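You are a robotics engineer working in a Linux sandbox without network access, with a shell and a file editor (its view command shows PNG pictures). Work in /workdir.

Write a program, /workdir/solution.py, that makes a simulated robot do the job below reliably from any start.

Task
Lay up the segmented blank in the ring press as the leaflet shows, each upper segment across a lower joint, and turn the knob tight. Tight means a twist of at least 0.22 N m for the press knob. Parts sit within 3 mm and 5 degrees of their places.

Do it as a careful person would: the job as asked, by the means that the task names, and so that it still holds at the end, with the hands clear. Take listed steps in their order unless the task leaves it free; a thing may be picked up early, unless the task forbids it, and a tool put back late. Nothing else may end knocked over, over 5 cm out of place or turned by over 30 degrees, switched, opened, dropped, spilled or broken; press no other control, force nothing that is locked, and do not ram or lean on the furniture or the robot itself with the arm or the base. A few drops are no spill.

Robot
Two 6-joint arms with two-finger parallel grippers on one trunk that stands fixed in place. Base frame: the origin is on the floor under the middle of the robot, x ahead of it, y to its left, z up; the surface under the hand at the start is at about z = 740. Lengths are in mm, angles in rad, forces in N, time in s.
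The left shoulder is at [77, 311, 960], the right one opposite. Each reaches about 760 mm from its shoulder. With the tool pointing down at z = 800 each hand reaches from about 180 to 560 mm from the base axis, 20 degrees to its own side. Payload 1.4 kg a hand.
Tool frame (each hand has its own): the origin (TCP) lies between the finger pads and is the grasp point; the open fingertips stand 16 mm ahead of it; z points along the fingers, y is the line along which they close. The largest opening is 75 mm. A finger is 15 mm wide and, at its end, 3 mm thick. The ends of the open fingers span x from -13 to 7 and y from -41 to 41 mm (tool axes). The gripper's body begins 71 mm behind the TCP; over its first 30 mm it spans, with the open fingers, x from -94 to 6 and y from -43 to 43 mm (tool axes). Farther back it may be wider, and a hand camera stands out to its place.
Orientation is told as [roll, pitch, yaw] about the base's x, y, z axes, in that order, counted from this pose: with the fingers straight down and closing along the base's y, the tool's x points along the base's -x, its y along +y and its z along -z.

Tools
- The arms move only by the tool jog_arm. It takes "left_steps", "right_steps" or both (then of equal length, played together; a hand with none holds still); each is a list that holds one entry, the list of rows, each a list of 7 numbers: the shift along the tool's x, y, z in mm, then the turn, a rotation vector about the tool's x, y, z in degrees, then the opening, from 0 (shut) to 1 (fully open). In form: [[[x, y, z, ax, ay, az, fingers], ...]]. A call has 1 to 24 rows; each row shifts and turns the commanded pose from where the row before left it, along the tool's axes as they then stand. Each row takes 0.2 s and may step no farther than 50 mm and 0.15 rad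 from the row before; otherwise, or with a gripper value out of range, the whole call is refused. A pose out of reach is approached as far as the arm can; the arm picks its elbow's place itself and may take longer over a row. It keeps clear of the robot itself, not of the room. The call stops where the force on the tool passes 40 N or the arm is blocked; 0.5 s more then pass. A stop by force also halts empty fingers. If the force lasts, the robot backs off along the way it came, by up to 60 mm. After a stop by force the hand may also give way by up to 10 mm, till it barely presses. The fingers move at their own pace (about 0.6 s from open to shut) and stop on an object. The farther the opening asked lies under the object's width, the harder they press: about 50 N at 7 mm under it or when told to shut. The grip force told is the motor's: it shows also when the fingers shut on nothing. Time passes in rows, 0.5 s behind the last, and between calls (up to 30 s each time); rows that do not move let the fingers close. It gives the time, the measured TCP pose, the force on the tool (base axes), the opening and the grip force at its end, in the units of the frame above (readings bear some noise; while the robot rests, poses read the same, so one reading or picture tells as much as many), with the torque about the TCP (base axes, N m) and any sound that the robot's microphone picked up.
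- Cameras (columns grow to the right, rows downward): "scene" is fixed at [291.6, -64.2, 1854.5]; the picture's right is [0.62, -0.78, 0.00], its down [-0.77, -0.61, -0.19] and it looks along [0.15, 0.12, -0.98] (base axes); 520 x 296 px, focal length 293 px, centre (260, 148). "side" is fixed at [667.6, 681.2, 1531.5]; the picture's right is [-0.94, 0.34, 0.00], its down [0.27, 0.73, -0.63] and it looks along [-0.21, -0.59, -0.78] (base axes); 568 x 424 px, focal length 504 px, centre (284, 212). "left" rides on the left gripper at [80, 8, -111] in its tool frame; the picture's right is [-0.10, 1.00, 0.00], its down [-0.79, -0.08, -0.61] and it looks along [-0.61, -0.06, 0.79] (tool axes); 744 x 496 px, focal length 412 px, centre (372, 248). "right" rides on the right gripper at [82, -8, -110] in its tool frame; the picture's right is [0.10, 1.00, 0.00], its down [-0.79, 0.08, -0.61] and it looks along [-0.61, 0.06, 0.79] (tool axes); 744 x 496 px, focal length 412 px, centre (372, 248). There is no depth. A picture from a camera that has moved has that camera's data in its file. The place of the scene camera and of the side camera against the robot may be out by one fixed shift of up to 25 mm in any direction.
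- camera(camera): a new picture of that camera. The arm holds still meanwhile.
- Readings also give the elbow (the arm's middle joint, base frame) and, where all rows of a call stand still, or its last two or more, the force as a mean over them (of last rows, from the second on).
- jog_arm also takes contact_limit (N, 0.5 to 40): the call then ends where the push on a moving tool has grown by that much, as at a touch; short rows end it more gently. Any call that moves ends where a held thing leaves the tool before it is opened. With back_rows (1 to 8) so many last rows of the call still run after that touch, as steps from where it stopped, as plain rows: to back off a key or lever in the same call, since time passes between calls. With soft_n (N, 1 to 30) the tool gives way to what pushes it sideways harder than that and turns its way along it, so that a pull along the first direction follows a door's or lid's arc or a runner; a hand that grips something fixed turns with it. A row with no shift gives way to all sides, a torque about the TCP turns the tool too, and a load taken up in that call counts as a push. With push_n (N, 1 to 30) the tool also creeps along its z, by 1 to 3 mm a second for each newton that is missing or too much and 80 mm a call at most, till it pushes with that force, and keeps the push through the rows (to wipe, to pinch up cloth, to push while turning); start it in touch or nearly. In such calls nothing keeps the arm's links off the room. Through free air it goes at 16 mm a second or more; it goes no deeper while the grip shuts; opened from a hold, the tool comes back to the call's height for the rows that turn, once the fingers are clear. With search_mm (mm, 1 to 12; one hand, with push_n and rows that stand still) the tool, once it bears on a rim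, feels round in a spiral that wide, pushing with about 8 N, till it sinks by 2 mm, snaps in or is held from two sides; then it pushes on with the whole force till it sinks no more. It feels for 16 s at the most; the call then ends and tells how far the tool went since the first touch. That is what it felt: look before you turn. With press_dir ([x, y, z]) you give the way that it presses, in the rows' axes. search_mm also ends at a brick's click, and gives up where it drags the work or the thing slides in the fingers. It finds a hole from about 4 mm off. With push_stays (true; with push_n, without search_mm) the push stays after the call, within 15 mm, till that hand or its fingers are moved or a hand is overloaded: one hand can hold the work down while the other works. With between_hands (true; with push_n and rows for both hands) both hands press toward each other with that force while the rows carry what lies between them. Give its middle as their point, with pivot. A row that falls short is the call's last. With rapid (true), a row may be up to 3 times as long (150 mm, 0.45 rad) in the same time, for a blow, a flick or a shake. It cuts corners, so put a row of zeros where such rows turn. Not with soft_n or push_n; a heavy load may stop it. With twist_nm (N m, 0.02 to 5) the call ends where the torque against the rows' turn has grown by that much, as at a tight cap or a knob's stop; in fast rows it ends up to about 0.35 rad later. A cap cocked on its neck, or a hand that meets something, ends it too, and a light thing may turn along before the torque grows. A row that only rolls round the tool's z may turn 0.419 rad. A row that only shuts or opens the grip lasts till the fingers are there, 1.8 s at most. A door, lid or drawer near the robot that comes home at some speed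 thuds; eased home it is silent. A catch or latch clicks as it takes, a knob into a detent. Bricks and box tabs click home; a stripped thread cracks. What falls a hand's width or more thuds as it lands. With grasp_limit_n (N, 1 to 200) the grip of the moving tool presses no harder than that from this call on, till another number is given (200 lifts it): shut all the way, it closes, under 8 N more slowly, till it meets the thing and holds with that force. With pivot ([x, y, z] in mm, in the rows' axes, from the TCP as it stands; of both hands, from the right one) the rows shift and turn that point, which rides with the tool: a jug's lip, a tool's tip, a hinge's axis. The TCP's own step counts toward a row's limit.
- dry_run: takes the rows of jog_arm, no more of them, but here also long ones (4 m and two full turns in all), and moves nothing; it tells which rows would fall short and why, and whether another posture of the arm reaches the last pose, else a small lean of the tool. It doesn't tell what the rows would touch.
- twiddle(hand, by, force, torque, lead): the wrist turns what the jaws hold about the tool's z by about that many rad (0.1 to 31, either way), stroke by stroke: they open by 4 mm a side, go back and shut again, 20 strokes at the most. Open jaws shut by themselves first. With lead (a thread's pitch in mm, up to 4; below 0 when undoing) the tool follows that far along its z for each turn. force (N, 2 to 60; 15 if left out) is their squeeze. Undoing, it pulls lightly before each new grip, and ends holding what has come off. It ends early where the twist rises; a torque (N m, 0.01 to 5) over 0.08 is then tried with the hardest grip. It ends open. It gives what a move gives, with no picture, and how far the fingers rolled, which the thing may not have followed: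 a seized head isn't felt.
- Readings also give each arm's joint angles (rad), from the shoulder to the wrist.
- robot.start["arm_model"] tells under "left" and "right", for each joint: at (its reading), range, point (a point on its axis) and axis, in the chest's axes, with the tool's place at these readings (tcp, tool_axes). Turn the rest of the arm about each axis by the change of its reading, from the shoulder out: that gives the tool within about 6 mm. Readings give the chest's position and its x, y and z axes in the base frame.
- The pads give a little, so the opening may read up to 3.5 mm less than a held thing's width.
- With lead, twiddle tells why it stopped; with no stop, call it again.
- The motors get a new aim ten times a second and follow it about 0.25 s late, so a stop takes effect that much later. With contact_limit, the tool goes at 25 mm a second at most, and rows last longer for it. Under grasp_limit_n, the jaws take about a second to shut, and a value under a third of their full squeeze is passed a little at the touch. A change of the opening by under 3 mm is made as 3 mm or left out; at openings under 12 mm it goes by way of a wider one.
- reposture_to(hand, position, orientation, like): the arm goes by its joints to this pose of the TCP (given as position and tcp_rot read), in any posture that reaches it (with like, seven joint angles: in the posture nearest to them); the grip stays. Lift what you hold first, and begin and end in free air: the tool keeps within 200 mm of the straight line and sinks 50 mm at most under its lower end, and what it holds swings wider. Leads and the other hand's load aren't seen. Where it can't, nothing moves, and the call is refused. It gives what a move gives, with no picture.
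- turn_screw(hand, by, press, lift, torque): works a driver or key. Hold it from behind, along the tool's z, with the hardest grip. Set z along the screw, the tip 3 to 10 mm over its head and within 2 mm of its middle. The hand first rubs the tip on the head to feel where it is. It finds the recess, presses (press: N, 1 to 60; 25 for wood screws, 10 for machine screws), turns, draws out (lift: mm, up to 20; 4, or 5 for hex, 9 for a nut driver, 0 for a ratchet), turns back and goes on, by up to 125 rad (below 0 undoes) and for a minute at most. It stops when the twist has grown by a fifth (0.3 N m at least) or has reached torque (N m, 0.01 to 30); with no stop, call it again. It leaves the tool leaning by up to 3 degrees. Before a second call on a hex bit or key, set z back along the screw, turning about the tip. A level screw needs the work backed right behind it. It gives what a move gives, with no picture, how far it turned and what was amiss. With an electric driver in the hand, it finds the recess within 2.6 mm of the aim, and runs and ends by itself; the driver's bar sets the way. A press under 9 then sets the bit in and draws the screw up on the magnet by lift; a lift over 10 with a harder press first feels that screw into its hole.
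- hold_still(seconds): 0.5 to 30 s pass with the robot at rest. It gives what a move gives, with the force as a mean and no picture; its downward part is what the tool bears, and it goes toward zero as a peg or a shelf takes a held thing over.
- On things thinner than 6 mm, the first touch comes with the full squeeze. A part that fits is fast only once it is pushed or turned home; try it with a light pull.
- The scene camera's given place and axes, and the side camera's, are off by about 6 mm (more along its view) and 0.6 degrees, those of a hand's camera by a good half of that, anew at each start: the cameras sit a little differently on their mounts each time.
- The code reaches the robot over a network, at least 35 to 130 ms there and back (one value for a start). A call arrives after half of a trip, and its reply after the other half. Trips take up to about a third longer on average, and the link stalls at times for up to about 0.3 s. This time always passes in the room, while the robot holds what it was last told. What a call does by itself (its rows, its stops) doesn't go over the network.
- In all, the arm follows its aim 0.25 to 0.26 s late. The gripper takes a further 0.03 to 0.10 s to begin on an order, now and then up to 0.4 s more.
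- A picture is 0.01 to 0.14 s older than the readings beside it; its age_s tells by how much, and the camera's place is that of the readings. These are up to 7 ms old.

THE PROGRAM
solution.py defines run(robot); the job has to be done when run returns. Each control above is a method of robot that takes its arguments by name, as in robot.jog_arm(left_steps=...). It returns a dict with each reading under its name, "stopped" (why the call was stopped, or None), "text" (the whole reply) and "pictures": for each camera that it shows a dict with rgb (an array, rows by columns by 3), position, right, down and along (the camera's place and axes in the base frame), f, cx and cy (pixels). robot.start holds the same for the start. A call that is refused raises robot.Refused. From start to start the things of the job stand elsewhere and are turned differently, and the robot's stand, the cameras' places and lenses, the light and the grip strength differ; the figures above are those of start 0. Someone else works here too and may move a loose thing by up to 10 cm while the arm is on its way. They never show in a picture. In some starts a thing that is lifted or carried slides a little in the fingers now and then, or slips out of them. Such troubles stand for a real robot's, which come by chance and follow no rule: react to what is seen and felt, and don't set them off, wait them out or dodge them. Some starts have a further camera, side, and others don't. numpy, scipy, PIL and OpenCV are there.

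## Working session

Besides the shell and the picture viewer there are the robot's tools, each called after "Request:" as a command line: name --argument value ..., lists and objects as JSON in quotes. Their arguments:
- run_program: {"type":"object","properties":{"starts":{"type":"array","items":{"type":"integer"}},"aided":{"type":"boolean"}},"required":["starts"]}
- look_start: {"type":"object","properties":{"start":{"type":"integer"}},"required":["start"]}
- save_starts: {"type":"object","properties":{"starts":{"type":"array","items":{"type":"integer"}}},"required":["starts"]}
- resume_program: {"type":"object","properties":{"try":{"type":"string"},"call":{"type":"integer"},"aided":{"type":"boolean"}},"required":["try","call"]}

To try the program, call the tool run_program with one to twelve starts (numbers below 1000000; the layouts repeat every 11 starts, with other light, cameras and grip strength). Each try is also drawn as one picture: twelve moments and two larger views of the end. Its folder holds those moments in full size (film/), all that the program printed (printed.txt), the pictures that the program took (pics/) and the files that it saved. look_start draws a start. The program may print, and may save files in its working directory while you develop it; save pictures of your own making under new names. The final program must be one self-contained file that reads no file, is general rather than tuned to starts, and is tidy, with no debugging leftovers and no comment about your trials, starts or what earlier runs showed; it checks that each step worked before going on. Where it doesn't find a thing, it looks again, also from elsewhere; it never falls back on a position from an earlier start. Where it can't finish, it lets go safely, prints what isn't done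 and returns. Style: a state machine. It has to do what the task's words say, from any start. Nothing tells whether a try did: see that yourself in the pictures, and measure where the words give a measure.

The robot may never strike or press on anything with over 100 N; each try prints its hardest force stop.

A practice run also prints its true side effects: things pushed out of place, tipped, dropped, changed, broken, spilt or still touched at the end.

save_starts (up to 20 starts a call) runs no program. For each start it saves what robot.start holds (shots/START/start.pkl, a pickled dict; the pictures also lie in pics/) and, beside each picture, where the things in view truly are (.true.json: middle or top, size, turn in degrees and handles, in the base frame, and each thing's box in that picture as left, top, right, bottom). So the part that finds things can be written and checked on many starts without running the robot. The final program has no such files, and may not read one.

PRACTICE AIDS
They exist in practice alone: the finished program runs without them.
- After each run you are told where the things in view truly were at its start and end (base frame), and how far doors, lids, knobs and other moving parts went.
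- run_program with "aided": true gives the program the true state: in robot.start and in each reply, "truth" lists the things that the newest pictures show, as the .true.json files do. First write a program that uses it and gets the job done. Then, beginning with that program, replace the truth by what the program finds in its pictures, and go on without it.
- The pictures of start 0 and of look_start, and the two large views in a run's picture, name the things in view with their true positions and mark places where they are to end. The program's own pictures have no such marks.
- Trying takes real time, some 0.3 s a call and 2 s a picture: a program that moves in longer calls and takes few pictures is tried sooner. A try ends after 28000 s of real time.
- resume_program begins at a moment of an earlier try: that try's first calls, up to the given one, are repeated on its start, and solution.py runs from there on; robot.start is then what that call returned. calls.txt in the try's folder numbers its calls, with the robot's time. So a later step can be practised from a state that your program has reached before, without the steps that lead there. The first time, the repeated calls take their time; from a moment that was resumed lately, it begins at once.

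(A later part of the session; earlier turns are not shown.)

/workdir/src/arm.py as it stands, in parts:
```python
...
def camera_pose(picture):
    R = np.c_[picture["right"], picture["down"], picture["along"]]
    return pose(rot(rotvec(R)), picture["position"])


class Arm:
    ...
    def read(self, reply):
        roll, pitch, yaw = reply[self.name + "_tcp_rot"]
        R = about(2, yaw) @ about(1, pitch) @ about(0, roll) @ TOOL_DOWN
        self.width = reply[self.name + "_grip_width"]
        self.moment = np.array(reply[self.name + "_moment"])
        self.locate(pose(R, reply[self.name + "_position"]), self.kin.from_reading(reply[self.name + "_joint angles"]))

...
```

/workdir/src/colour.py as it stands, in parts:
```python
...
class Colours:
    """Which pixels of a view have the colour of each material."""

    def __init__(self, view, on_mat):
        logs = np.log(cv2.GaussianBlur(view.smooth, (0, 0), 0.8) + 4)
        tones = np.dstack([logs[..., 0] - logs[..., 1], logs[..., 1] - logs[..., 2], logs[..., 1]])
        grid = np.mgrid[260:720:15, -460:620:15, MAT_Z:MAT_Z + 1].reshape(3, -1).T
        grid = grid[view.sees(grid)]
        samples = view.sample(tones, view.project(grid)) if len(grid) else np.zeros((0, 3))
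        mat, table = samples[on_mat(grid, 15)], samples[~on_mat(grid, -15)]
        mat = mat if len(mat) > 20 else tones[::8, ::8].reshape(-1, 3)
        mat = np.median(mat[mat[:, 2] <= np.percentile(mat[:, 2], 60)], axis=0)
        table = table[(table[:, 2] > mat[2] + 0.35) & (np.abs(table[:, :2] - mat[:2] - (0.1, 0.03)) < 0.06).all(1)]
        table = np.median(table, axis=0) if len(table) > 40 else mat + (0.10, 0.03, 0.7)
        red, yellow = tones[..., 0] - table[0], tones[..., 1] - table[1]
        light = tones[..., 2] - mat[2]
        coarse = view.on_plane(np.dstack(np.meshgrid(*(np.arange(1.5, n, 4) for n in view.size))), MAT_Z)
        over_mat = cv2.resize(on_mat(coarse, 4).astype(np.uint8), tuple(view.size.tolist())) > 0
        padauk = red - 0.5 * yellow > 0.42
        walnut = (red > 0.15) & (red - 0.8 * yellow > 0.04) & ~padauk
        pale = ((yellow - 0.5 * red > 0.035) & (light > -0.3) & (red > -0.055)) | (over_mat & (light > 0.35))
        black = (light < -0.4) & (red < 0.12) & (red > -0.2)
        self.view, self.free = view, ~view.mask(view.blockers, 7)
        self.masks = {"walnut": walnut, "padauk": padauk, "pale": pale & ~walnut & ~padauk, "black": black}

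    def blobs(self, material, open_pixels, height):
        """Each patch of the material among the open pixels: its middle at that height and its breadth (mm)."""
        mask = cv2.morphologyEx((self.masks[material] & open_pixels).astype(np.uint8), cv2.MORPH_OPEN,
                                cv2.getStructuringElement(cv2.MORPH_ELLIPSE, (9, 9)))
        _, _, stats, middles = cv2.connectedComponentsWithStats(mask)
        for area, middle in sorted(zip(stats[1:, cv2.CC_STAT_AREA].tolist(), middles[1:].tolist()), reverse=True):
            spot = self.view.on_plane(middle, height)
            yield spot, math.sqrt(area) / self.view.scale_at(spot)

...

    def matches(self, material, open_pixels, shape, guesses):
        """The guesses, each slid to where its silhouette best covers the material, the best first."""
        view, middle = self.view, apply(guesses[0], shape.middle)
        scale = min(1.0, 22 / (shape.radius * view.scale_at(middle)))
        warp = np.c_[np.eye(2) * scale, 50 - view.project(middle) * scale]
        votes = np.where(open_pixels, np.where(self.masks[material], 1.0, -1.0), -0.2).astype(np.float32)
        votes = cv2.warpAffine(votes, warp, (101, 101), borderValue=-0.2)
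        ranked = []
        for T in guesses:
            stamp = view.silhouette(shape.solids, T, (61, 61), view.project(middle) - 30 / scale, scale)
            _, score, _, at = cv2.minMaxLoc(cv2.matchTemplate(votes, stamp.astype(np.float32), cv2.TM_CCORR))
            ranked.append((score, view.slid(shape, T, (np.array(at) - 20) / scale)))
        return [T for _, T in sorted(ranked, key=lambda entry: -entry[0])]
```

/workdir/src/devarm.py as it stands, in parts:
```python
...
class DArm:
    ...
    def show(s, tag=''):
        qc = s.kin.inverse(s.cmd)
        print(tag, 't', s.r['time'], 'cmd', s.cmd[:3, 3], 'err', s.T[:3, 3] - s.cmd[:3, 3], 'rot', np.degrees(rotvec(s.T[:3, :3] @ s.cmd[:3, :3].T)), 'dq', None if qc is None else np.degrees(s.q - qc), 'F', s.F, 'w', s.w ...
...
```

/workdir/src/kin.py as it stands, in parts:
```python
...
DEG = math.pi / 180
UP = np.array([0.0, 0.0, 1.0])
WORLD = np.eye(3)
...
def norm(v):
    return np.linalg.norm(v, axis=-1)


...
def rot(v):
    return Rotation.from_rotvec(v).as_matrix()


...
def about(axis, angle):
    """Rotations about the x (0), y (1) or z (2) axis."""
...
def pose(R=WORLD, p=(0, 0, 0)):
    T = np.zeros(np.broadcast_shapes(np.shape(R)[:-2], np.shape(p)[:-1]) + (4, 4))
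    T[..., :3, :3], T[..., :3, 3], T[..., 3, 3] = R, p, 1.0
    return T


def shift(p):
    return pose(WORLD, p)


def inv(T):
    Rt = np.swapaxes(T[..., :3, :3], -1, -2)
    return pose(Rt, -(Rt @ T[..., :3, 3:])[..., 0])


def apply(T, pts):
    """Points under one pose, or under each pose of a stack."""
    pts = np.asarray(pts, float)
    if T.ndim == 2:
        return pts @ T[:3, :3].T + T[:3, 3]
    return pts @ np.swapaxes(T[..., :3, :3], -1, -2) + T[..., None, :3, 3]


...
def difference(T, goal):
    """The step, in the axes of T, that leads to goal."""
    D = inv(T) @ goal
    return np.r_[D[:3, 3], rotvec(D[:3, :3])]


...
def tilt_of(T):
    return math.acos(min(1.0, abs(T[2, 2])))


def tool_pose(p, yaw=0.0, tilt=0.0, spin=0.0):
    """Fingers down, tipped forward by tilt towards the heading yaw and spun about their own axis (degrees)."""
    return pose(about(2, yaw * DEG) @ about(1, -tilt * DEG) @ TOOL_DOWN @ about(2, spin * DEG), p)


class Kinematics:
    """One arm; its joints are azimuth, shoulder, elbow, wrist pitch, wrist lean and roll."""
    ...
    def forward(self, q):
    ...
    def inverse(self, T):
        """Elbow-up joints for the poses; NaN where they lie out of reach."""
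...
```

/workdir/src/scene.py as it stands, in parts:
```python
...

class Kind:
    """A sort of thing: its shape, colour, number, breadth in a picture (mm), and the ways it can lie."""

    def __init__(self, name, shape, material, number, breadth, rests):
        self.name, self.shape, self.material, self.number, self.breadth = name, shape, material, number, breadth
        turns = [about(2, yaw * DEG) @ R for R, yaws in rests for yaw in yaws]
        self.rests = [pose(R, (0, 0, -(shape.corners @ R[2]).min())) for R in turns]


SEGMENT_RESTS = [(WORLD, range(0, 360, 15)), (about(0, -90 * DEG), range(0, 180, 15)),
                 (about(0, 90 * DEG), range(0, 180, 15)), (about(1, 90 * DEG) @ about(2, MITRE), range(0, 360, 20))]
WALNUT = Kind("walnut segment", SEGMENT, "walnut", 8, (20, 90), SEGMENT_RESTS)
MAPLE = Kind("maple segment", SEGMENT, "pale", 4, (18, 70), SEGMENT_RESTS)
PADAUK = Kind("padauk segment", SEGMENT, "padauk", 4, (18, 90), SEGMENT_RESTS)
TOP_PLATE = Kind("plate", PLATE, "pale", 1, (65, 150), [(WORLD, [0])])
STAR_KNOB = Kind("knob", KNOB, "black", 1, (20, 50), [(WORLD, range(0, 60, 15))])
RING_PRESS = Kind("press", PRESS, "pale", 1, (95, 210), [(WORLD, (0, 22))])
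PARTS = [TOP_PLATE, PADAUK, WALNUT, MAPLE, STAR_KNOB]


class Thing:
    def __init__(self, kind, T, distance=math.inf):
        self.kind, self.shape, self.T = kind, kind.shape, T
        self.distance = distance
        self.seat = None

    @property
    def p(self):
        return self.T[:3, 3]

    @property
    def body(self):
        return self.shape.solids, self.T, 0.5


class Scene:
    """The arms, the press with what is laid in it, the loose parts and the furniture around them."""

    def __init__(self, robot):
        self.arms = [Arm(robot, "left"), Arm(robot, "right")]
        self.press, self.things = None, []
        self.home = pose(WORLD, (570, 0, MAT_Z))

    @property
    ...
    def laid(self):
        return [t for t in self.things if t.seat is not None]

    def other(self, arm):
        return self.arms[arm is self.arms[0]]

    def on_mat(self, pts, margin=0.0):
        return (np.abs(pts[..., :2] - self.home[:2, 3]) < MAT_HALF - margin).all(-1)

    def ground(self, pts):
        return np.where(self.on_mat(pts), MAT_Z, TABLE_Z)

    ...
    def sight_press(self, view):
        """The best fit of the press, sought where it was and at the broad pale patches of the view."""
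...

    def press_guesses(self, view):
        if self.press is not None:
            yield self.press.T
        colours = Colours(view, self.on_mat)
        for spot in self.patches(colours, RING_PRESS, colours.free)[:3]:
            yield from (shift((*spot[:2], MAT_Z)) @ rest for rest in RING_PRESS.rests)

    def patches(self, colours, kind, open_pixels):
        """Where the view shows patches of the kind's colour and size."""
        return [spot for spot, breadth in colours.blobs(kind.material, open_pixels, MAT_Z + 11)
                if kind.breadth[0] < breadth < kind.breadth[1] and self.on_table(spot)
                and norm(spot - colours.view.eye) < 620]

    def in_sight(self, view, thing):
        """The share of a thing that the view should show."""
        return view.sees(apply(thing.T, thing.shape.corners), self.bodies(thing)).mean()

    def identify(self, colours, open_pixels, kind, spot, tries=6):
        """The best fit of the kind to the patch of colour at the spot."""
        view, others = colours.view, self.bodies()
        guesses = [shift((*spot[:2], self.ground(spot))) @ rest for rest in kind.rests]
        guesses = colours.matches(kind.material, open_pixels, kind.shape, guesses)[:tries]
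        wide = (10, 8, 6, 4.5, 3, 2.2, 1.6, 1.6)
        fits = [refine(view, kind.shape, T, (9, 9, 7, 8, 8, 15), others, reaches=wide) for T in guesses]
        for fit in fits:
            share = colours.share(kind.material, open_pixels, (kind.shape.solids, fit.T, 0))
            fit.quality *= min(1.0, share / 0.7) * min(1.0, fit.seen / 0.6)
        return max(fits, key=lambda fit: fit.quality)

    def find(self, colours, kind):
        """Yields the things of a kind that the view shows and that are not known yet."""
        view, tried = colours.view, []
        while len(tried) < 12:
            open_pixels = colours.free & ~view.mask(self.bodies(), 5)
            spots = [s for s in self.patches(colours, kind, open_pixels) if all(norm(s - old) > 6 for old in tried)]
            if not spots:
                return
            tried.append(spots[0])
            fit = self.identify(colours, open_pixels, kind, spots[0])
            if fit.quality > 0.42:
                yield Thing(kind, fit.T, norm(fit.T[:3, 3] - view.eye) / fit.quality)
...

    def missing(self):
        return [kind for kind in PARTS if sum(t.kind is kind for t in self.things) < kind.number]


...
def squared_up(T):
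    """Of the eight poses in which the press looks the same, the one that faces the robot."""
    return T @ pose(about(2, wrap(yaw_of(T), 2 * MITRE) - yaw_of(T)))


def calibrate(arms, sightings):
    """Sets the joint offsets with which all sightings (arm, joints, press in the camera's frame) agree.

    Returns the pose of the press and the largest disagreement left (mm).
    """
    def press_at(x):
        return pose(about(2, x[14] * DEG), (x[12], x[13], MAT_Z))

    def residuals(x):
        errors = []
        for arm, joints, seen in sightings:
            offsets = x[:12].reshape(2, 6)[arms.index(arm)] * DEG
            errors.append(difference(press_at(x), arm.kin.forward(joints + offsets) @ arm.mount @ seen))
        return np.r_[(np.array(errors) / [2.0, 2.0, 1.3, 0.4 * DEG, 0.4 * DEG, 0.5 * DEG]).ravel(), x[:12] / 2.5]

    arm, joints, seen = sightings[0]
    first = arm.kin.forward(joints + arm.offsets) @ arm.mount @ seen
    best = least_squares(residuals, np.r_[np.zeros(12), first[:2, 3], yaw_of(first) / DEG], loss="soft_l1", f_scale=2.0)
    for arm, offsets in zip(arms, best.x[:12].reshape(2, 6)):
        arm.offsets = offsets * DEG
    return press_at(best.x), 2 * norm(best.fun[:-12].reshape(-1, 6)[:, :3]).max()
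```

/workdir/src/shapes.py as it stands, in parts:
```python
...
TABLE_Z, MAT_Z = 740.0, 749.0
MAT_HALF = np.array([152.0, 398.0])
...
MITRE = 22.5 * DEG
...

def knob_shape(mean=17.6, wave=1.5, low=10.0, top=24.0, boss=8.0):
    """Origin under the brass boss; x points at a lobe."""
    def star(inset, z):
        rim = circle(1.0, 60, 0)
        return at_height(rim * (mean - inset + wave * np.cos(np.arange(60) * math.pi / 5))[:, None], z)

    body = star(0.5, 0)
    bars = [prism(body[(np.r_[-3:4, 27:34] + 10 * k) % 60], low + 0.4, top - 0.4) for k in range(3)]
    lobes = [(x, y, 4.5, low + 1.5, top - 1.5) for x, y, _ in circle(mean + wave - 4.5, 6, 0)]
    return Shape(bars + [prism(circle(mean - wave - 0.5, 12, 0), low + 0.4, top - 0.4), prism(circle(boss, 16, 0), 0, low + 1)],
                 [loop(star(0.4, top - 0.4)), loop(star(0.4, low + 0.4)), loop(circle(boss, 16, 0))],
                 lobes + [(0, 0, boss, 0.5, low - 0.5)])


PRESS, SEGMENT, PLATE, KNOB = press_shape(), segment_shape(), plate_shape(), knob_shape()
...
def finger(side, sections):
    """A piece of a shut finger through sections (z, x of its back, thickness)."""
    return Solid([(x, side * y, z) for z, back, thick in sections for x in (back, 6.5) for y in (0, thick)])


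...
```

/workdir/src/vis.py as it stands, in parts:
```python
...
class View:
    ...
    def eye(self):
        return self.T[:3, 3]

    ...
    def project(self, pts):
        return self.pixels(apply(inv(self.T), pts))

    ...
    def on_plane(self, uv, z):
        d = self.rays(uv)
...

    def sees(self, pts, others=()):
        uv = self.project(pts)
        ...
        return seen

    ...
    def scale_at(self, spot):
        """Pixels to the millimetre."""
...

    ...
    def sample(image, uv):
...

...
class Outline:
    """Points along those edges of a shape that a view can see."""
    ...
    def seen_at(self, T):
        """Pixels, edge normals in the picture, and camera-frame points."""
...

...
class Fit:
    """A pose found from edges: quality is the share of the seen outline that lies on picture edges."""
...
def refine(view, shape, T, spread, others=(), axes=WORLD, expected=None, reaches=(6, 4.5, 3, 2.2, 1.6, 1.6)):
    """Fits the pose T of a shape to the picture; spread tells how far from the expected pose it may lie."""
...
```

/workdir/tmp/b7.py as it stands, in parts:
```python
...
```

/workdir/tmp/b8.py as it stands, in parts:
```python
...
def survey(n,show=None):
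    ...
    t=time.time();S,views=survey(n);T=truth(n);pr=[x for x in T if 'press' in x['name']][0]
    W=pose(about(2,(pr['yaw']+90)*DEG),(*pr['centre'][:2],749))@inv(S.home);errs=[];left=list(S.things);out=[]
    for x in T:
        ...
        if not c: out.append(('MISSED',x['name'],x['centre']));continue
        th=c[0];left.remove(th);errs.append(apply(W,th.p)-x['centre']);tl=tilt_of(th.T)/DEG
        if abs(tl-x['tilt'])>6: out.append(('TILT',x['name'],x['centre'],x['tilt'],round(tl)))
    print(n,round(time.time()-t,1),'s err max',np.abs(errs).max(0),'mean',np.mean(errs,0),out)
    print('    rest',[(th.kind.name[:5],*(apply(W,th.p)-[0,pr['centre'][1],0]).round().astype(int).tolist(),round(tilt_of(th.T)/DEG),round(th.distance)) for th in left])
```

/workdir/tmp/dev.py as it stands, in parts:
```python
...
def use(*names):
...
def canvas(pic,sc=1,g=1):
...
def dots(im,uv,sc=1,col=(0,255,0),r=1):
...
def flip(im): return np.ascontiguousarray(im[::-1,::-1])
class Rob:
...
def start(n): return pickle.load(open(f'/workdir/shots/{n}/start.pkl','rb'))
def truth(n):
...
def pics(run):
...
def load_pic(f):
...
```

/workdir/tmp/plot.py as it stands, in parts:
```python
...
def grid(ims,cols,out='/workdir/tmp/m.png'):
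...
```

View /workdir/tmp/m.png

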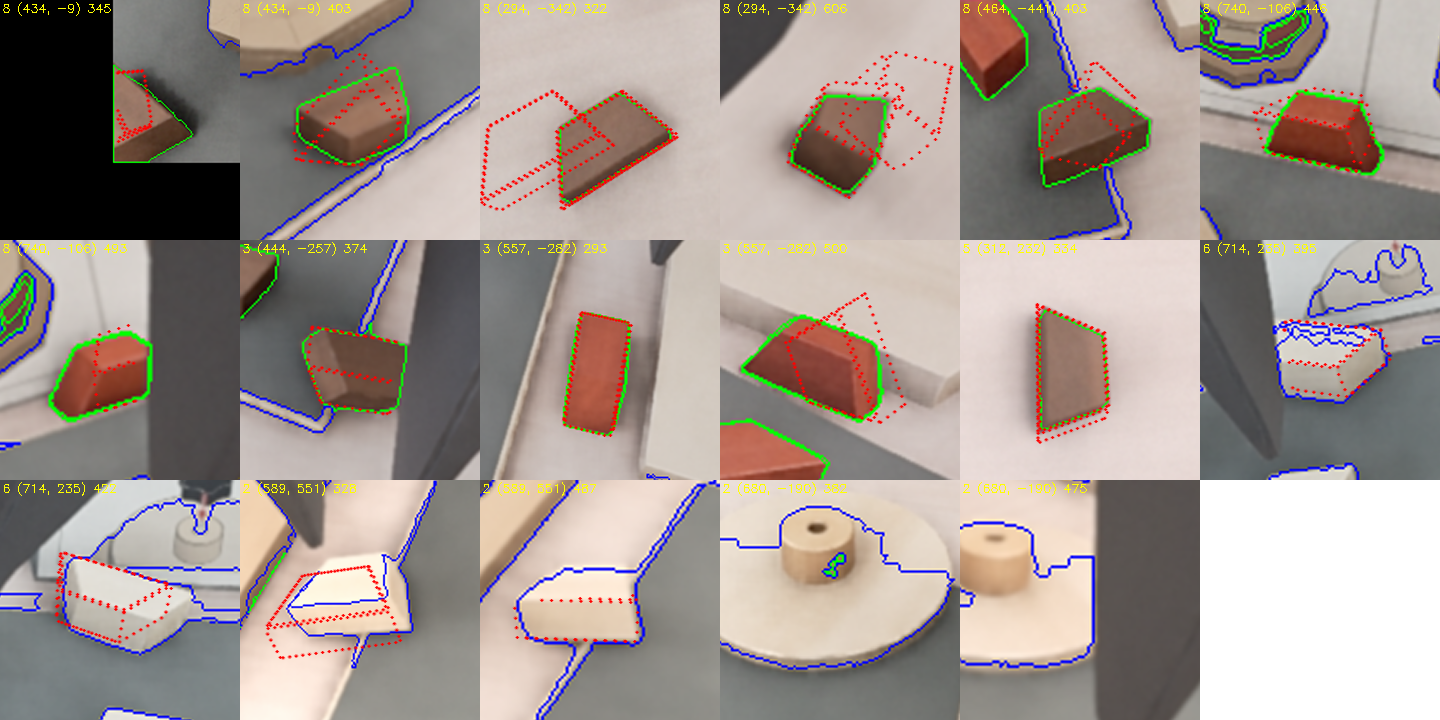

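```bash
cd /workdir
sed -i 's/def knob_shape(mean=17.6, wave=1.5, low=10.0, top=24.0, boss=8.0)/def knob_shape(mean=18.95, wave=1.8, low=6.7, top=19.1, boss=7.5)/' src/shapes.py
python3 - <<'E'
s=open('/workdir/src/colour.py').read()
a=s.index('    def blobs');b=s.index('    def matches')
s=s[:a]+'''    def patches(self, material, open_pixels, radii):
        """The middles, on the table, of patches of the material whose inner circle has a radius in the range (mm)."""
        mask = cv2.medianBlur((self.masks[material] & open_pixels).astype(np.uint8), 5)
        depth = cv2.distanceTransform(mask, cv2.DIST_L2, 5)
        v, u = np.nonzero((depth > 4) & (depth == cv2.dilate(depth, np.ones((21, 21), np.uint8))))
        spots = []
        for radius, uv in sorted(zip(depth[v, u].tolist(), np.c_[u, v].tolist()), reverse=True):
            spot = self.view.on_plane(uv, MAT_Z + 12)
            radius /= self.view.scale_at(spot)
            if radii[0] < radius < radii[1] and norm(spot - self.view.eye) < 600:
                if all(norm(spot - other) > 2 * radii[0] for other in spots):
                    spots.append(spot)
        return spots

    def shares(self, material, open_pixels, body):
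        """How much of the body's picture, and of the fringe around it, has the colour of the material."""
        covered = self.view.mask([body])
        fringe = self.view.mask([body], 9) & ~self.view.mask([body], 3)
        return [(m & open_pixels & self.masks[material]).sum() / ((m & open_pixels).sum() + 10) for m in (covered, fringe)]

'''+s[b:]
s=s.replace("def __init__(self, view, on_mat):","def __init__(self, view, on_mat, on_table):")
s=s.replace('''        coarse = view.on_plane(np.dstack(np.meshgrid(*(np.arange(1.5, n, 4) for n in view.size))), MAT_Z)
        over_mat = cv2.resize(on_mat(coarse, 4).astype(np.uint8), tuple(view.size.tolist())) > 0
''','''        coarse = np.dstack(np.meshgrid(*(np.arange(1.5, n, 4) for n in view.size)))
        over_mat, over_table = (cv2.resize(m.astype(np.uint8), tuple(view.size.tolist())) > 0 for m in (
            on_mat(view.on_plane(coarse, MAT_Z), 4), on_table(view.on_plane(coarse, MAT_Z + 26))))
''')
s=s.replace("self.view, self.free = view, ~view.mask(view.blockers, 7)","self.view, self.free = view, over_table & ~view.mask(view.blockers, 6)")
open('/workdir/src/colour.py','w').write(s)

s=open('/workdir/src/scene.py').read()
a=s.index('class Kind:');b=s.index('class Scene:')
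s=s[:a]+'''class Kind:
    """A sort of thing: its shape, colour and number, the radii of its patch in a picture, and the ways it lies."""

    def __init__(self, name, shape, material, number, radii, yaws, sides=()):
        self.name, self.shape, self.material, self.number, self.radii = name, shape, material, number, radii
        self.upright = about(2, np.array(yaws) * DEG)
        self.rests = np.concatenate([self.upright] + [about(2, np.array(turns) * DEG) @ R for R, turns in sides])


SEGMENT_SIDES = [(about(0, -90 * DEG), range(0, 180, 15)), (about(0, 90 * DEG), range(0, 180, 15)),
                 (about(1, 90 * DEG) @ about(2, MITRE), range(0, 360, 20))]
WALNUT = Kind("walnut segment", SEGMENT, "walnut", 8, (7.5, 30), range(0, 360, 15), SEGMENT_SIDES)
MAPLE = Kind("maple segment", SEGMENT, "pale", 4, (6.5, 26), range(0, 360, 15), SEGMENT_SIDES)
PADAUK = Kind("padauk segment", SEGMENT, "padauk", 4, (6.5, 30), range(0, 360, 15), SEGMENT_SIDES)
TOP_PLATE = Kind("plate", PLATE, "pale", 1, (18, 75), [0])
STAR_KNOB = Kind("knob", KNOB, "black", 1, (8, 26), range(0, 60, 15))
RING_PRESS = Kind("press", PRESS, "pale", 1, (24, 100), (0, 22))
PARTS = [TOP_PLATE, PADAUK, WALNUT, MAPLE, STAR_KNOB]


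class Thing:
    """A thing with its pose, the trust in that pose, and its seat in the press once it is laid."""

    def __init__(self, kind, T, trust=0.0):
        self.kind, self.shape, self.T, self.trust = kind, kind.shape, T, trust
        self.seat = None

    @property
    def p(self):
        return self.T[:3, 3]

    @property
    def body(self):
        return self.shape.solids, self.T, 0.5


'''+s[b:]
a=s.index('    def press_guesses');b=s.index('    def missing')
s=s[:a]+'''    def press_guesses(self, view):
        if self.press is not None:
            yield self.press.T
        colours = self.colours(view)
        for spot in colours.patches(RING_PRESS.material, colours.free, RING_PRESS.radii)[:3]:
            yield from pose(RING_PRESS.rests, (*spot[:2], MAT_Z))

    def colours(self, view):
        return Colours(view, self.on_mat, self.on_table)

    def on_table(self, pts):
        return (pts[..., 0] > 150) & (pts[..., 0] < self.home[0, 3] + 192) & (np.abs(pts[..., 1] - self.home[1, 3]) < 600)

    def in_sight(self, view, thing):
        """The share of a thing that the view should show."""
        return view.sees(apply(thing.T, thing.shape.corners), self.bodies(thing)).mean()

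    def hover(self, shape, T):
        """How far above the mat or the table a shape is."""
        pts = apply(T, shape.dots)
        return (pts[..., 2] - self.ground(pts)).min(-1)

    def lying(self, kind, spot):
        """The poses in which the kind may lie at the spot, leaning ones too at the mat's edge."""
        turns, beyond = [kind.rests], np.abs(spot[:2] - self.home[:2, 3]) - MAT_HALF
        if abs(beyond.max()) < kind.shape.radius:
            outward = WORLD[beyond.argmax()] * np.sign(spot - self.home[:3, 3])
            turns += [rot(np.cross(UP, outward) * lean * DEG) @ kind.upright for lean in (12, 23)]
        T = pose(np.concatenate(turns), spot)
        return shift(-self.hover(kind.shape, T)[:, None] * UP) @ T

    def identify(self, colours, open_pixels, kind, spot, others):
        """The best fit of the kind to the patch of colour at the spot."""
        view, shape, best = colours.view, kind.shape, Fit(None)
        for T in colours.matches(kind.material, open_pixels, shape, self.lying(kind, spot))[:8]:
            ray = T[:3, 3] - view.eye
            T = shift(-ray / ray[2] * self.hover(shape, T)) @ T
            fit = refine(view, shape, T, (9, 9, 1.2, 3, 3, 15), others, reaches=(9, 7, 5, 4, 3, 2.2, 1.6, 1.6))
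            fit.quality *= min(1.0, fit.seen / 0.65) / (1 + (self.hover(shape, fit.T) / 12) ** 2)
            if fit.quality > best.quality:
                inside, around = colours.shares(kind.material, open_pixels, (shape.solids, fit.T, 0))
                fit.quality *= min(1.0, inside / 0.55) * min(1.0, 1.3 - around)
                best = max(best, fit, key=lambda fit: fit.quality)
        return best

    def detect(self, colours):
        """The loose things that a view shows."""
        view, found = colours.view, []
        fixed = self.bodies(*self.loose)
        for kind in PARTS:
            bodies = fixed + [thing.body for thing in found]
            open_pixels = colours.free & ~view.mask(bodies, 4)
            for spot in colours.patches(kind.material, open_pixels, kind.radii)[:12]:
                if open_pixels[tuple(np.round(view.project(spot)).astype(int)[::-1])]:
                    fit = self.identify(colours, open_pixels, kind, spot, bodies)
                    if fit.quality > 0.48:
                        found.append(Thing(kind, fit.T, fit.quality - norm(spot - view.eye) / 2500))
                        bodies = bodies + [found[-1].body]
                        open_pixels = open_pixels & ~view.mask(bodies[-1:], 4)
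        return found

    def take_stock(self, view):
        """Brings the loose things up to date with a view: better poses, new things and things that are gone."""
        colours = self.colours(view)
        for thing in self.loose:
            if norm(thing.p - view.eye) < 500 and self.in_sight(view, thing) > 0.7:
                if colours.shares(thing.kind.material, colours.free, thing.body)[0] < 0.25:
                    self.things.remove(thing)
        for new in self.detect(colours):
            old = [t for t in self.loose if norm(t.p - new.p) < (25 if t.kind is new.kind else 15)]
            if all(t.trust < new.trust for t in old):
                self.things = [t for t in self.things if t not in old] + [new]

'''+s[b:]
open('/workdir/src/scene.py','w').write(s)
s=open('/workdir/tmp/b8.py').read()
s=s.replace("round(th.distance))","round(float(th.trust),2))").replace("'mean',np.mean(errs,0),out)","'trust',np.sort(tru)[:3],out)").replace("errs=[];","errs=[];tru=[];").replace("left.remove(th);","left.remove(th);tru.append(th.trust);")
open('/workdir/tmp/b8.py','w').write(s)
E
python3 tmp/b8.py 0 1 2 3 4 5 > /tmp/o1 & python3 tmp/b8.py 6 7 8 9 10 > /tmp/o2; wait; cat /tmp/o1 /tmp/o2
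```

```text
0 9.1 s err max [8.01 4.88 2.89] trust [0.5  0.51 0.56] []
    rest [('maple', 784, 8, 751, 1, 0.33), ('plate', 682, -349, 749, 0, 0.62), ('padau', 519, -324, 759, 0, 0.63), ('knob', 715, 268, 749, 1, 0.74), ('maple', 778, 117, 752, 3, 0.33)]
1 10.3 s err max [8.17 5.62 1.54] trust [0.53 0.54 0.54] []
    rest [('maple', 786, -80, 752, 6, 0.31), ('plate', 664, -292, 749, 1, 0.68), ('padau', 531, -308, 760, 0, 0.63), ('maple', 516, -483, 754, 87, 0.36), ('maple', 722, -103, 768, 88, 0.27), ('maple', 780, 42, 751, 1, 0.31), ('knob', 586, 290, 748, 0, 0.62), ('maple', 531, 456, 753, 86, 0.34)]
2 11.1 s err max [15.08 11.07  1.37] trust [0.43 0.44 0.51] []
    rest [('padau', 514, -326, 759, 0, 0.58), ('knob', 674, 236, 749, 1, 0.57)]
3 8.5 s err max [7.75 4.15 1.46] trust [0.52 0.54 0.57] [('TILT', 'walnut segment', [395.0, 295.0, 755.0], 23, 17)]
    rest [('plate', 685, -324, 748, 0, 0.61), ('padau', 558, -432, 754, 89, 0.51), ('padau', 557, -404, 761, 28, 0.42), ('maple', 745, 469, 750, 9, 0.29), ('maple', 787, 145, 751, 0, 0.39), ('maple', 793, 110, 751, 1, 0.37), ('knob', 528, 413, 742, 2, 0.7), ('padau', 691, -10, 769, 21, 0.3)]
4 11.3 s err max [15.86  7.49  2.08] trust [0.5  0.53 0.54] []
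    rest [('maple', 781, 7, 751, 2, 0.32), ('plate', 675, -330, 749, 0, 0.66), ('padau', 519, -327, 760, 1, 0.67), ('maple', 774, 145, 751, 2, 0.34), ('maple', 779, 111, 751, 1, 0.33), ('maple', 777, -151, 754, 89, 0.29), ('knob', 642, 350, 749, 1, 0.61)]
5 9.1 s err max [8.25 4.08 1.39] trust [0.43 0.48 0.5 ] []
    rest [('plate', 680, -320, 749, 1, 0.61), ('padau', 535, -150, 760, 1, 0.61), ('maple', 785, 135, 751, 2, 0.33), ('knob', 610, 315, 748, 0, 0.65), ('maple', 795, 4, 751, 1, 0.26)]
6 9.1 s err max [8.45 5.2  5.66] trust [0.45 0.52 0.53] [('TILT', 'walnut segment', [493.0, -369.0, 755.0], 14, 7)]
    rest [('maple', 777, -125, 754, 88, 0.28), ('plate', 728, -329, 752, 8, 0.42), ('knob', 677, 263, 749, 0, 0.42), ('padau', 520, -325, 760, 1, 0.63), ('maple', 779, 150, 751, 2, 0.39), ('maple', 792, 2, 751, 3, 0.33), ('maple', 772, 119, 751, 3, 0.32), ('maple', 515, 472, 754, 87, 0.37)]
7 10.2 s err max [4.71 3.64 2.11] trust [0.58 0.59 0.6 ] []
    rest [('plate', 696, -354, 750, 1, 0.62), ('padau', 523, -327, 760, 1, 0.6), ('maple', 789, 155, 751, 1, 0.41), ('maple', 799, 25, 751, 1, 0.33), ('knob', 529, 315, 749, 0, 0.72)]
8 11.8 s err max [9.97 8.21 1.04] trust [0.35 0.56 0.57] [('TILT', 'padauk segment', [740.0, -106.0, 754.0], 90, 20)]
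    rest [('padau', 529, -361, 759, 1, 0.6), ('maple', 783, -5, 755, 12, 0.3), ('plate', 713, -340, 749, 0, 0.57), ('maple', 510, -469, 754, 90, 0.33), ('maple', 779, 120, 751, 2, 0.33)]
9 10.5 s err max [8.78 6.69 3.98] trust [0.45 0.58 0.58] []
    rest [('padau', 521, -353, 760, 1, 0.65), ('plate', 666, -301, 750, 1, 0.66), ('maple', 797, -24, 751, 5, 0.32), ('maple', 783, 84, 754, 90, 0.33), ('knob', 608, 229, 749, 0, 0.68)]
10 12.0 s err max [9.29 5.33 0.69] trust [0.52 0.54 0.59] []
    rest [('maple', 777, -120, 754, 88, 0.29), ('plate', 657, -326, 749, 1, 0.66), ('maple', 686, 9, 767, 22, 0.31), ('maple', 791, 23, 751, 1, 0.33), ('padau', 522, -324, 760, 1, 0.67), ('maple', 152, 62, 759, 76, 0.3), ('maple', 784, 131, 751, 2, 0.35), ('knob', 681, 355, 749, 0, 0.6)]
```

```bash
cd /workdir && python3 - <<'E'
s=open('/workdir/src/scene.py').read()
s=s.replace('''        return np.r_[(np.array(errors) / [2.0, 2.0, 1.3, 0.4 * DEG, 0.4 * DEG, 0.5 * DEG]).ravel(), x[:12] / 2.5]
''','''        errors = np.array(errors) / [1.2, 1.2, 0.8, 0.25 * DEG, 0.25 * DEG, 0.3 * DEG]
        return np.r_[errors.ravel(), x[:12] / 2.0, 4 * math.tanh(x[14] / 2.5)]
''').replace("2 * norm(best.fun[:-12].reshape(-1, 6)[:, :3]).max()","1.2 * norm(best.fun[:-13].reshape(-1, 6)[:, :3]).max()")
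s=s.replace('''    Returns the pose of the press''','''    A press that seems to stand nearly square is taken to do so. Returns the pose of the press''')
s=s.replace("if fit.quality > 0.48:","if fit.quality > 0.48 and self.on_table(fit.T[:3, 3]):")
open('/workdir/src/scene.py','w').write(s)
E
python3 tmp/b7.py | sed 's/\[0.*0\.[0-9]*\] \[/[/'; cat > tmp/b11.py <<'E'
import sys;sys.path.insert(0,'/workdir/tmp')
from b8 import *
ims=[]
for n in (2,6):
    S,views=survey(n);S.things=[]
    for v in views[:2]:
        C=S.colours(v);im=canvas(v);im[C.masks['pale']&C.free]//=np.array([1,1,2],np.uint8);im[~C.free]//=2
        for s in C.patches('pale',C.free&~v.mask(S.bodies(),4),TOP_PLATE.radii):
            f=S.identify(C,C.free,TOP_PLATE,s,[]);print(n,s,f.quality,f.seen,None if f.T is None else (f.T[:3,3],tilt_of(f.T)/DEG))
            if f.T is not None: dots(im,Outline(v,PLATE,f.T).seen_at(f.T)[0],col=(0,0,255),r=1.2)
        ims.append(flip(im))
grid(ims,2)
E
python3 tmp/b11.py
```

```text
0 [-2.99  5.49] 0.9 3.1 4.8
1 [ -0.17 -24.9 ] -1.6 3.4 5.5
2 [ 28.34 -17.23] 0.2 3.2 4.9
3 [-7.04 -9.55] -1.1 3.5 7.1
4 [-5.73 -0.71] -0.1 3.1 5.1
5 [-3.84 -5.32] -0.5 3.3 4.9
6 [ 2.74 13.27] 1.3 3.4 5.0
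7 [-1.32  0.85] -0.2 2.3 4.6
8 [ 7.45 18.93] 1.9 3.3 4.9
9 [4.81 8.54] 0.6 2.6 4.2
10 [ 2.93 -5.  ] -0.2 2.8 4.3
2 [ 666.85 -171.85  761.  ] 0.2842503244183208 0.7653631284916201 (array([ 680.4 , -168.4 ,  759.97]), 15.742729743975051)
2 [ 520.75 -445.66  761.  ] 0.15922275302227473 0.495 (array([ 584.49, -455.79,  739.97]), 0.09464787509523402)
6 [ 737.94 -258.08  761.  ] 0.5264272041643265 0.9036144578313253 (array([ 729.34, -259.88,  753.51]), 8.779465646410046)
6 [ 714.11 -265.75  761.  ] 0.5770298870135081 0.9621848739495799 (array([ 738.4 , -261.91,  751.58]), 7.673675099249647)
6 [552.83 288.33 761.  ] 0.13316935894874304 0.25118483412322273 (array([526.53, 337.39, 748.7 ]), 2.4266468152973184)
```

View /workdir/tmp/m.png

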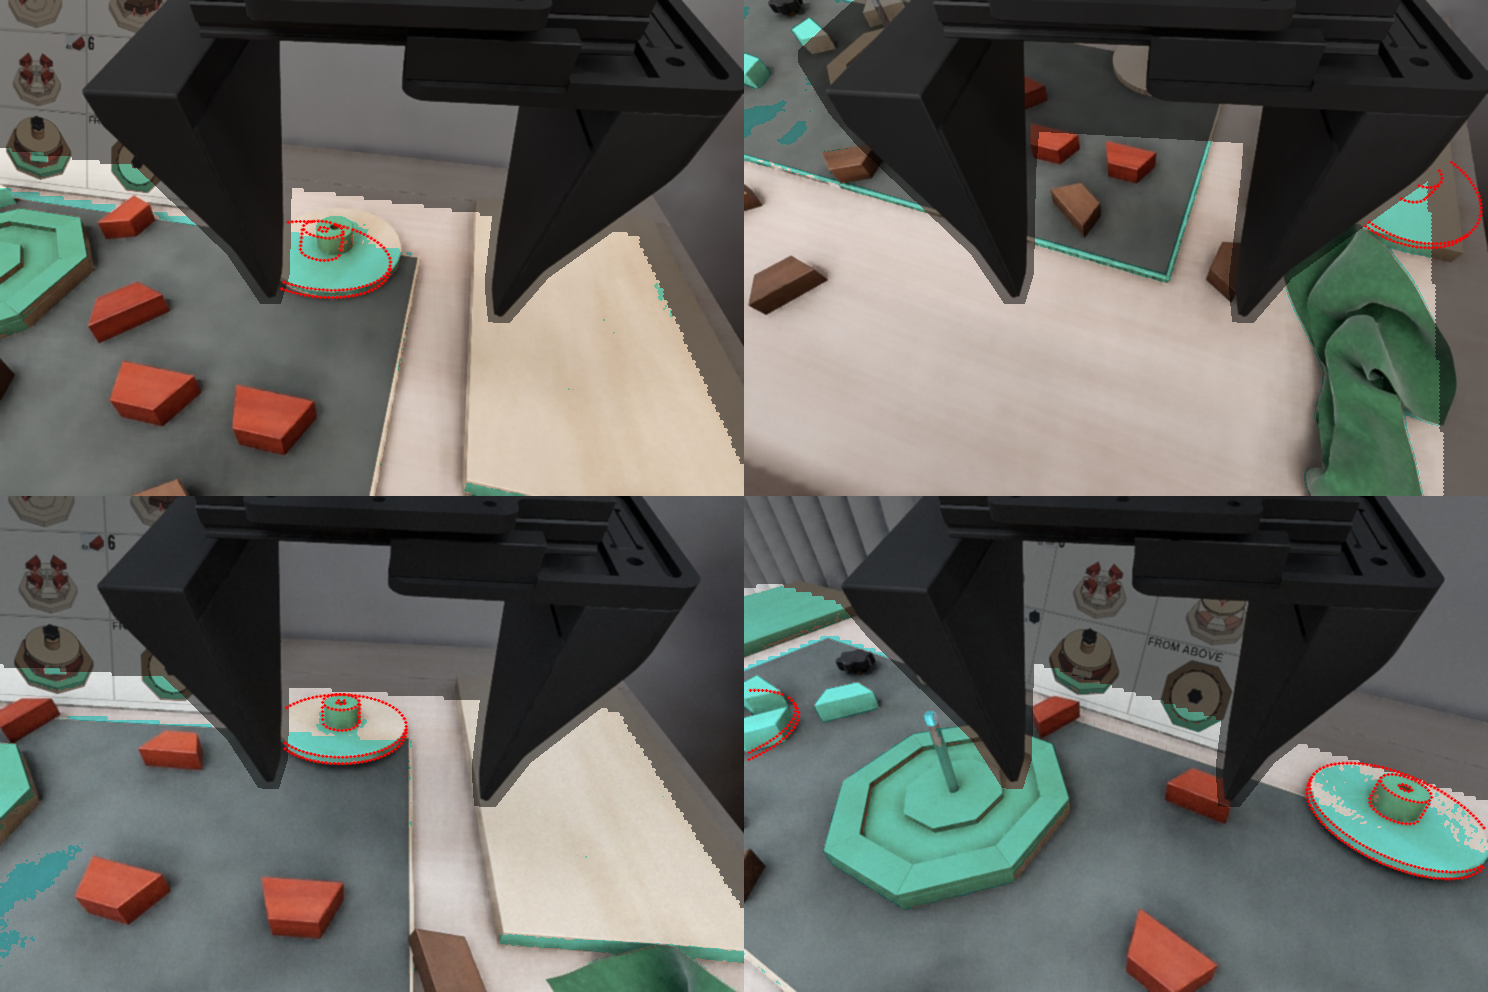

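```bash
cd /workdir && cat > tmp/b12.py <<'E'
import sys;sys.path.insert(0,'/workdir/tmp')
from b8 import *
D=[]
for n in range(11):
    L=pickle.load(open(f'/workdir/runs/012_start{n}/log.pkl','rb'));off,P=pickle.load(open(f'/workdir/tmp/off{n}.pkl','rb'))
    S=Scene(Rob(start(n)));A={a.name:a for a in S.arms};T=truth(n);pr=[x for x in T if 'press' in x['name']][0]
    PT=pose(about(2,(pr['yaw']+90)*DEG),(*pr['centre'][:2],749));S.home=P if n!=2 else shift((-27,14,0))@P;W=PT@inv(S.home)
    for a,o,m in zip(S.arms,off,L['mount']): a.offsets=o;a.mount=m
    S.press=Thing(RING_PRESS,P);d=[]
    for k,(h,f) in enumerate(pics(f'012_start{n}')[:13]):
        a=A[h];p=load_pic(f);a.joints=a.kin.inverse(camera_pose(p)@inv(a.told_mount));o=S.other(a);o.joints=o.kin.inverse(tool_pose((290,470*o.side,950),35*o.side,10))
        v=S.view(a,p);fit=S.sight_press(v)
        if fit.quality>.75 and (n!=2 or k>1): D.append((n,h,a.joints,a.mount@inv(v.T)@squared_up(fit.T),PT if n!=2 else shift((27,-14,0))@PT,'press'))
    for l in L['survey']:
        for a,j,w in zip(S.arms,l['joints'],l['w']): a.joints,a.width=j,w
        a=A[l['arm']];v=S.view(a,l['pic'])
        logs=np.log(v.smooth+4);tones=np.dstack([logs[...,0]-logs[...,1],logs[...,1]-logs[...,2],logs[...,1]]);g=np.mgrid[260:720:15,-400:400:15,749:750].reshape(3,-1).T+[0,P[1,3],0];g=g[v.sees(g)];s=v.sample(tones,v.project(g))
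        m,t=s[S.on_mat(g,15)],s[g[:,0]<400]
        if len(m)>30 and len(t)>30: d.append(np.median(t,0)-np.median(m,0))
        for th in S.detect(S.colours(v)):
            c=[x for x in T if x['name']==th.kind.name and norm(apply(W,th.p)-x['centre'])<20 and x['tilt']==0]
            if c and th.trust>.58 and norm(th.p-v.eye)<400:
                f=refine(v,SEGMENT,th.T,(20,20,20,1,1,5),reaches=(3,3,2,2,1.6,1.6));D.append((n,a.name,a.joints,a.mount@inv(v.T)@f.T,np.array(c[0]['centre']),'seg'))
    print(n,np.min(d,0),np.max(d,0))
pickle.dump(D,open('/workdir/tmp/D.pkl','wb'))
E
python3 tmp/b12.py; cat > tmp/b13.py <<'E'
import sys;sys.path.insert(0,'/workdir/tmp')
from dev import *
use('kin','vis','shapes','arm')
D=pickle.load(open('/workdir/tmp/D.pkl','rb'));K={'left':Kinematics(1),'right':Kinematics(-1)}
def load(q):
    a=np.cumsum(q[1:4])-[0,.24,0];s=np.sin(a);R=about(1,a[2])@about(0,-q[4]);h=(R@[0,0,60.]);r3=74*s[2]+h[0]
    t3=1.0*r3+.5*37*s[2];t2=t3+252*s[1]*(1.5+.6);t1=t2+264*s[0]*(2.7+.6)
    return np.array([0,t1,t2,t3,-h[1]*np.cos(a[2]),0])*9.81e-3
for mode in ('off','sag','sag+mount','sag+base'):
    R=[];X=[];Rs=[]
    for n in range(11):
        for h in K:
            d=[x for x in D if x[0]==n and x[1]==h];G=[load(x[2]) for x in d]
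            def res(x,raw=False):
                o=[];p=[];s=[]
                for (_,_,j,seen,tr,kind),g in zip(d,G):
                    q=j+x[:6]*DEG+(x[6:12]*DEG*g if 'sag' in mode else 0);T=K[h].forward(q)@(pose(rot(x[15:18]*DEG),x[12:15]) if 'mount' in mode else np.eye(4))@seen
                    if 'base' in mode: T=shift(x[12:15])@T
                    if kind=='press': e=difference(tr,T);e[3:]/=DEG;o+=list(e/[1,1,.7,.2,.2,.5]);p.append(e)
                    else: e=T[:3,3]-tr;o+=list(e/2.5);s.append(e)
                return (p,s) if raw else np.r_[o,x[:6]/3,x[6:12]/1,x[12:15]/3,x[15:18]/.5]
            r=least_squares(res,np.zeros(18),loss='soft_l1',f_scale=2);p,s=res(r.x,True);R+=p;Rs+=s;X.append(r.x)
    X=np.array(X);print(mode,'press rms',np.sqrt(np.mean(np.square(R),0)),'seg',np.median(np.abs(Rs),0),np.mean(Rs,0),len(Rs));print('  mean',X.mean(0),'\n  sd  ',X.std(0))
E
python3 tmp/b13.py
```

```text
0 [0.11 0.03 0.62] [0.13 0.05 0.76]
1 [0.07 0.03 0.63] [0.1  0.04 0.76]
2 [-0.06 -0.09  0.6 ] [0.09 0.01 0.68]
3 [0.06 0.01 0.52] [0.07 0.03 0.58]
4 [0.09 0.04 0.56] [0.09 0.04 0.73]
5 [0.08 0.02 0.61] [0.11 0.03 0.71]
6 [ 0.03 -0.    0.56] [0.12 0.03 0.68]
7 [0.1  0.03 0.67] [0.11 0.04 0.79]
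8 [0.08 0.01 0.65] [0.08 0.01 0.74]
9 [ 0.01 -0.02  0.5 ] [0.12 0.03 0.71]
10 [-0.05 -0.02  0.66] [0.1  0.03 0.78]
off press rms [1.68 1.57 1.03 0.14 0.17 0.23] seg [2.62 2.06 1.31] [-2.39  1.01 -0.14] 118
  mean [-0.05  0.62 -0.8   0.78  0.36 -1.64  0.    0.    0.    0.    0.    0.    0.    0.    0.    0.    0.    0.  ] 
  sd   [0.62 2.03 3.13 3.16 1.1  1.85 0.   0.   0.   0.   0.   0.   0.   0.   0.   0.   0.   0.  ]
sag press rms [1.29 1.39 0.61 0.14 0.17 0.24] seg [1.32 1.81 1.16] [-1.26  1.1   0.21] 118
  mean [-0.07  0.19 -0.39  0.44  0.38 -1.67 -0.    0.03 -0.05  0.63  0.05  0.    0.    0.    0.    0.    0.    0.  ] 
  sd   [0.61 3.44 2.14 3.18 1.1  1.84 0.   0.11 0.4  0.39 0.5  0.   0.   0.   0.   0.   0.   0.  ]
sag+mount press rms [0.8  1.1  0.5  0.13 0.13 0.18] seg [1.35 1.78 1.08] [-1.2   1.04  0.23] 118
  mean [-0.11  0.   -0.24  0.42  0.36 -1.66 -0.    0.04 -0.03  0.49 -0.5  -0.   -1.13  0.34 -0.36 -0.02 -0.12 -0.05] 
  sd   [0.62 2.59 1.6  2.59 1.07 1.83 0.   0.08 0.35 0.38 0.44 0.   1.75 0.97 1.57 0.16 0.25 0.05]
sag+base press rms [0.82 1.23 0.49 0.1  0.08 0.17] seg [1.17 1.33 1.11] [-1.08  0.68  0.17] 118
  mean [-0.2  -0.34 -0.21  0.21  0.4  -1.78  0.    0.04  0.03  0.6  -0.08  0.    1.12  0.89 -0.28  0.    0.    0.  ] 
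  sd   [0.41 1.23 0.94 2.05 1.1  1.82 0.   0.04 0.21 0.27 0.37 0.   6.34 1.62 1.08 0.   0.   0.  ]
```

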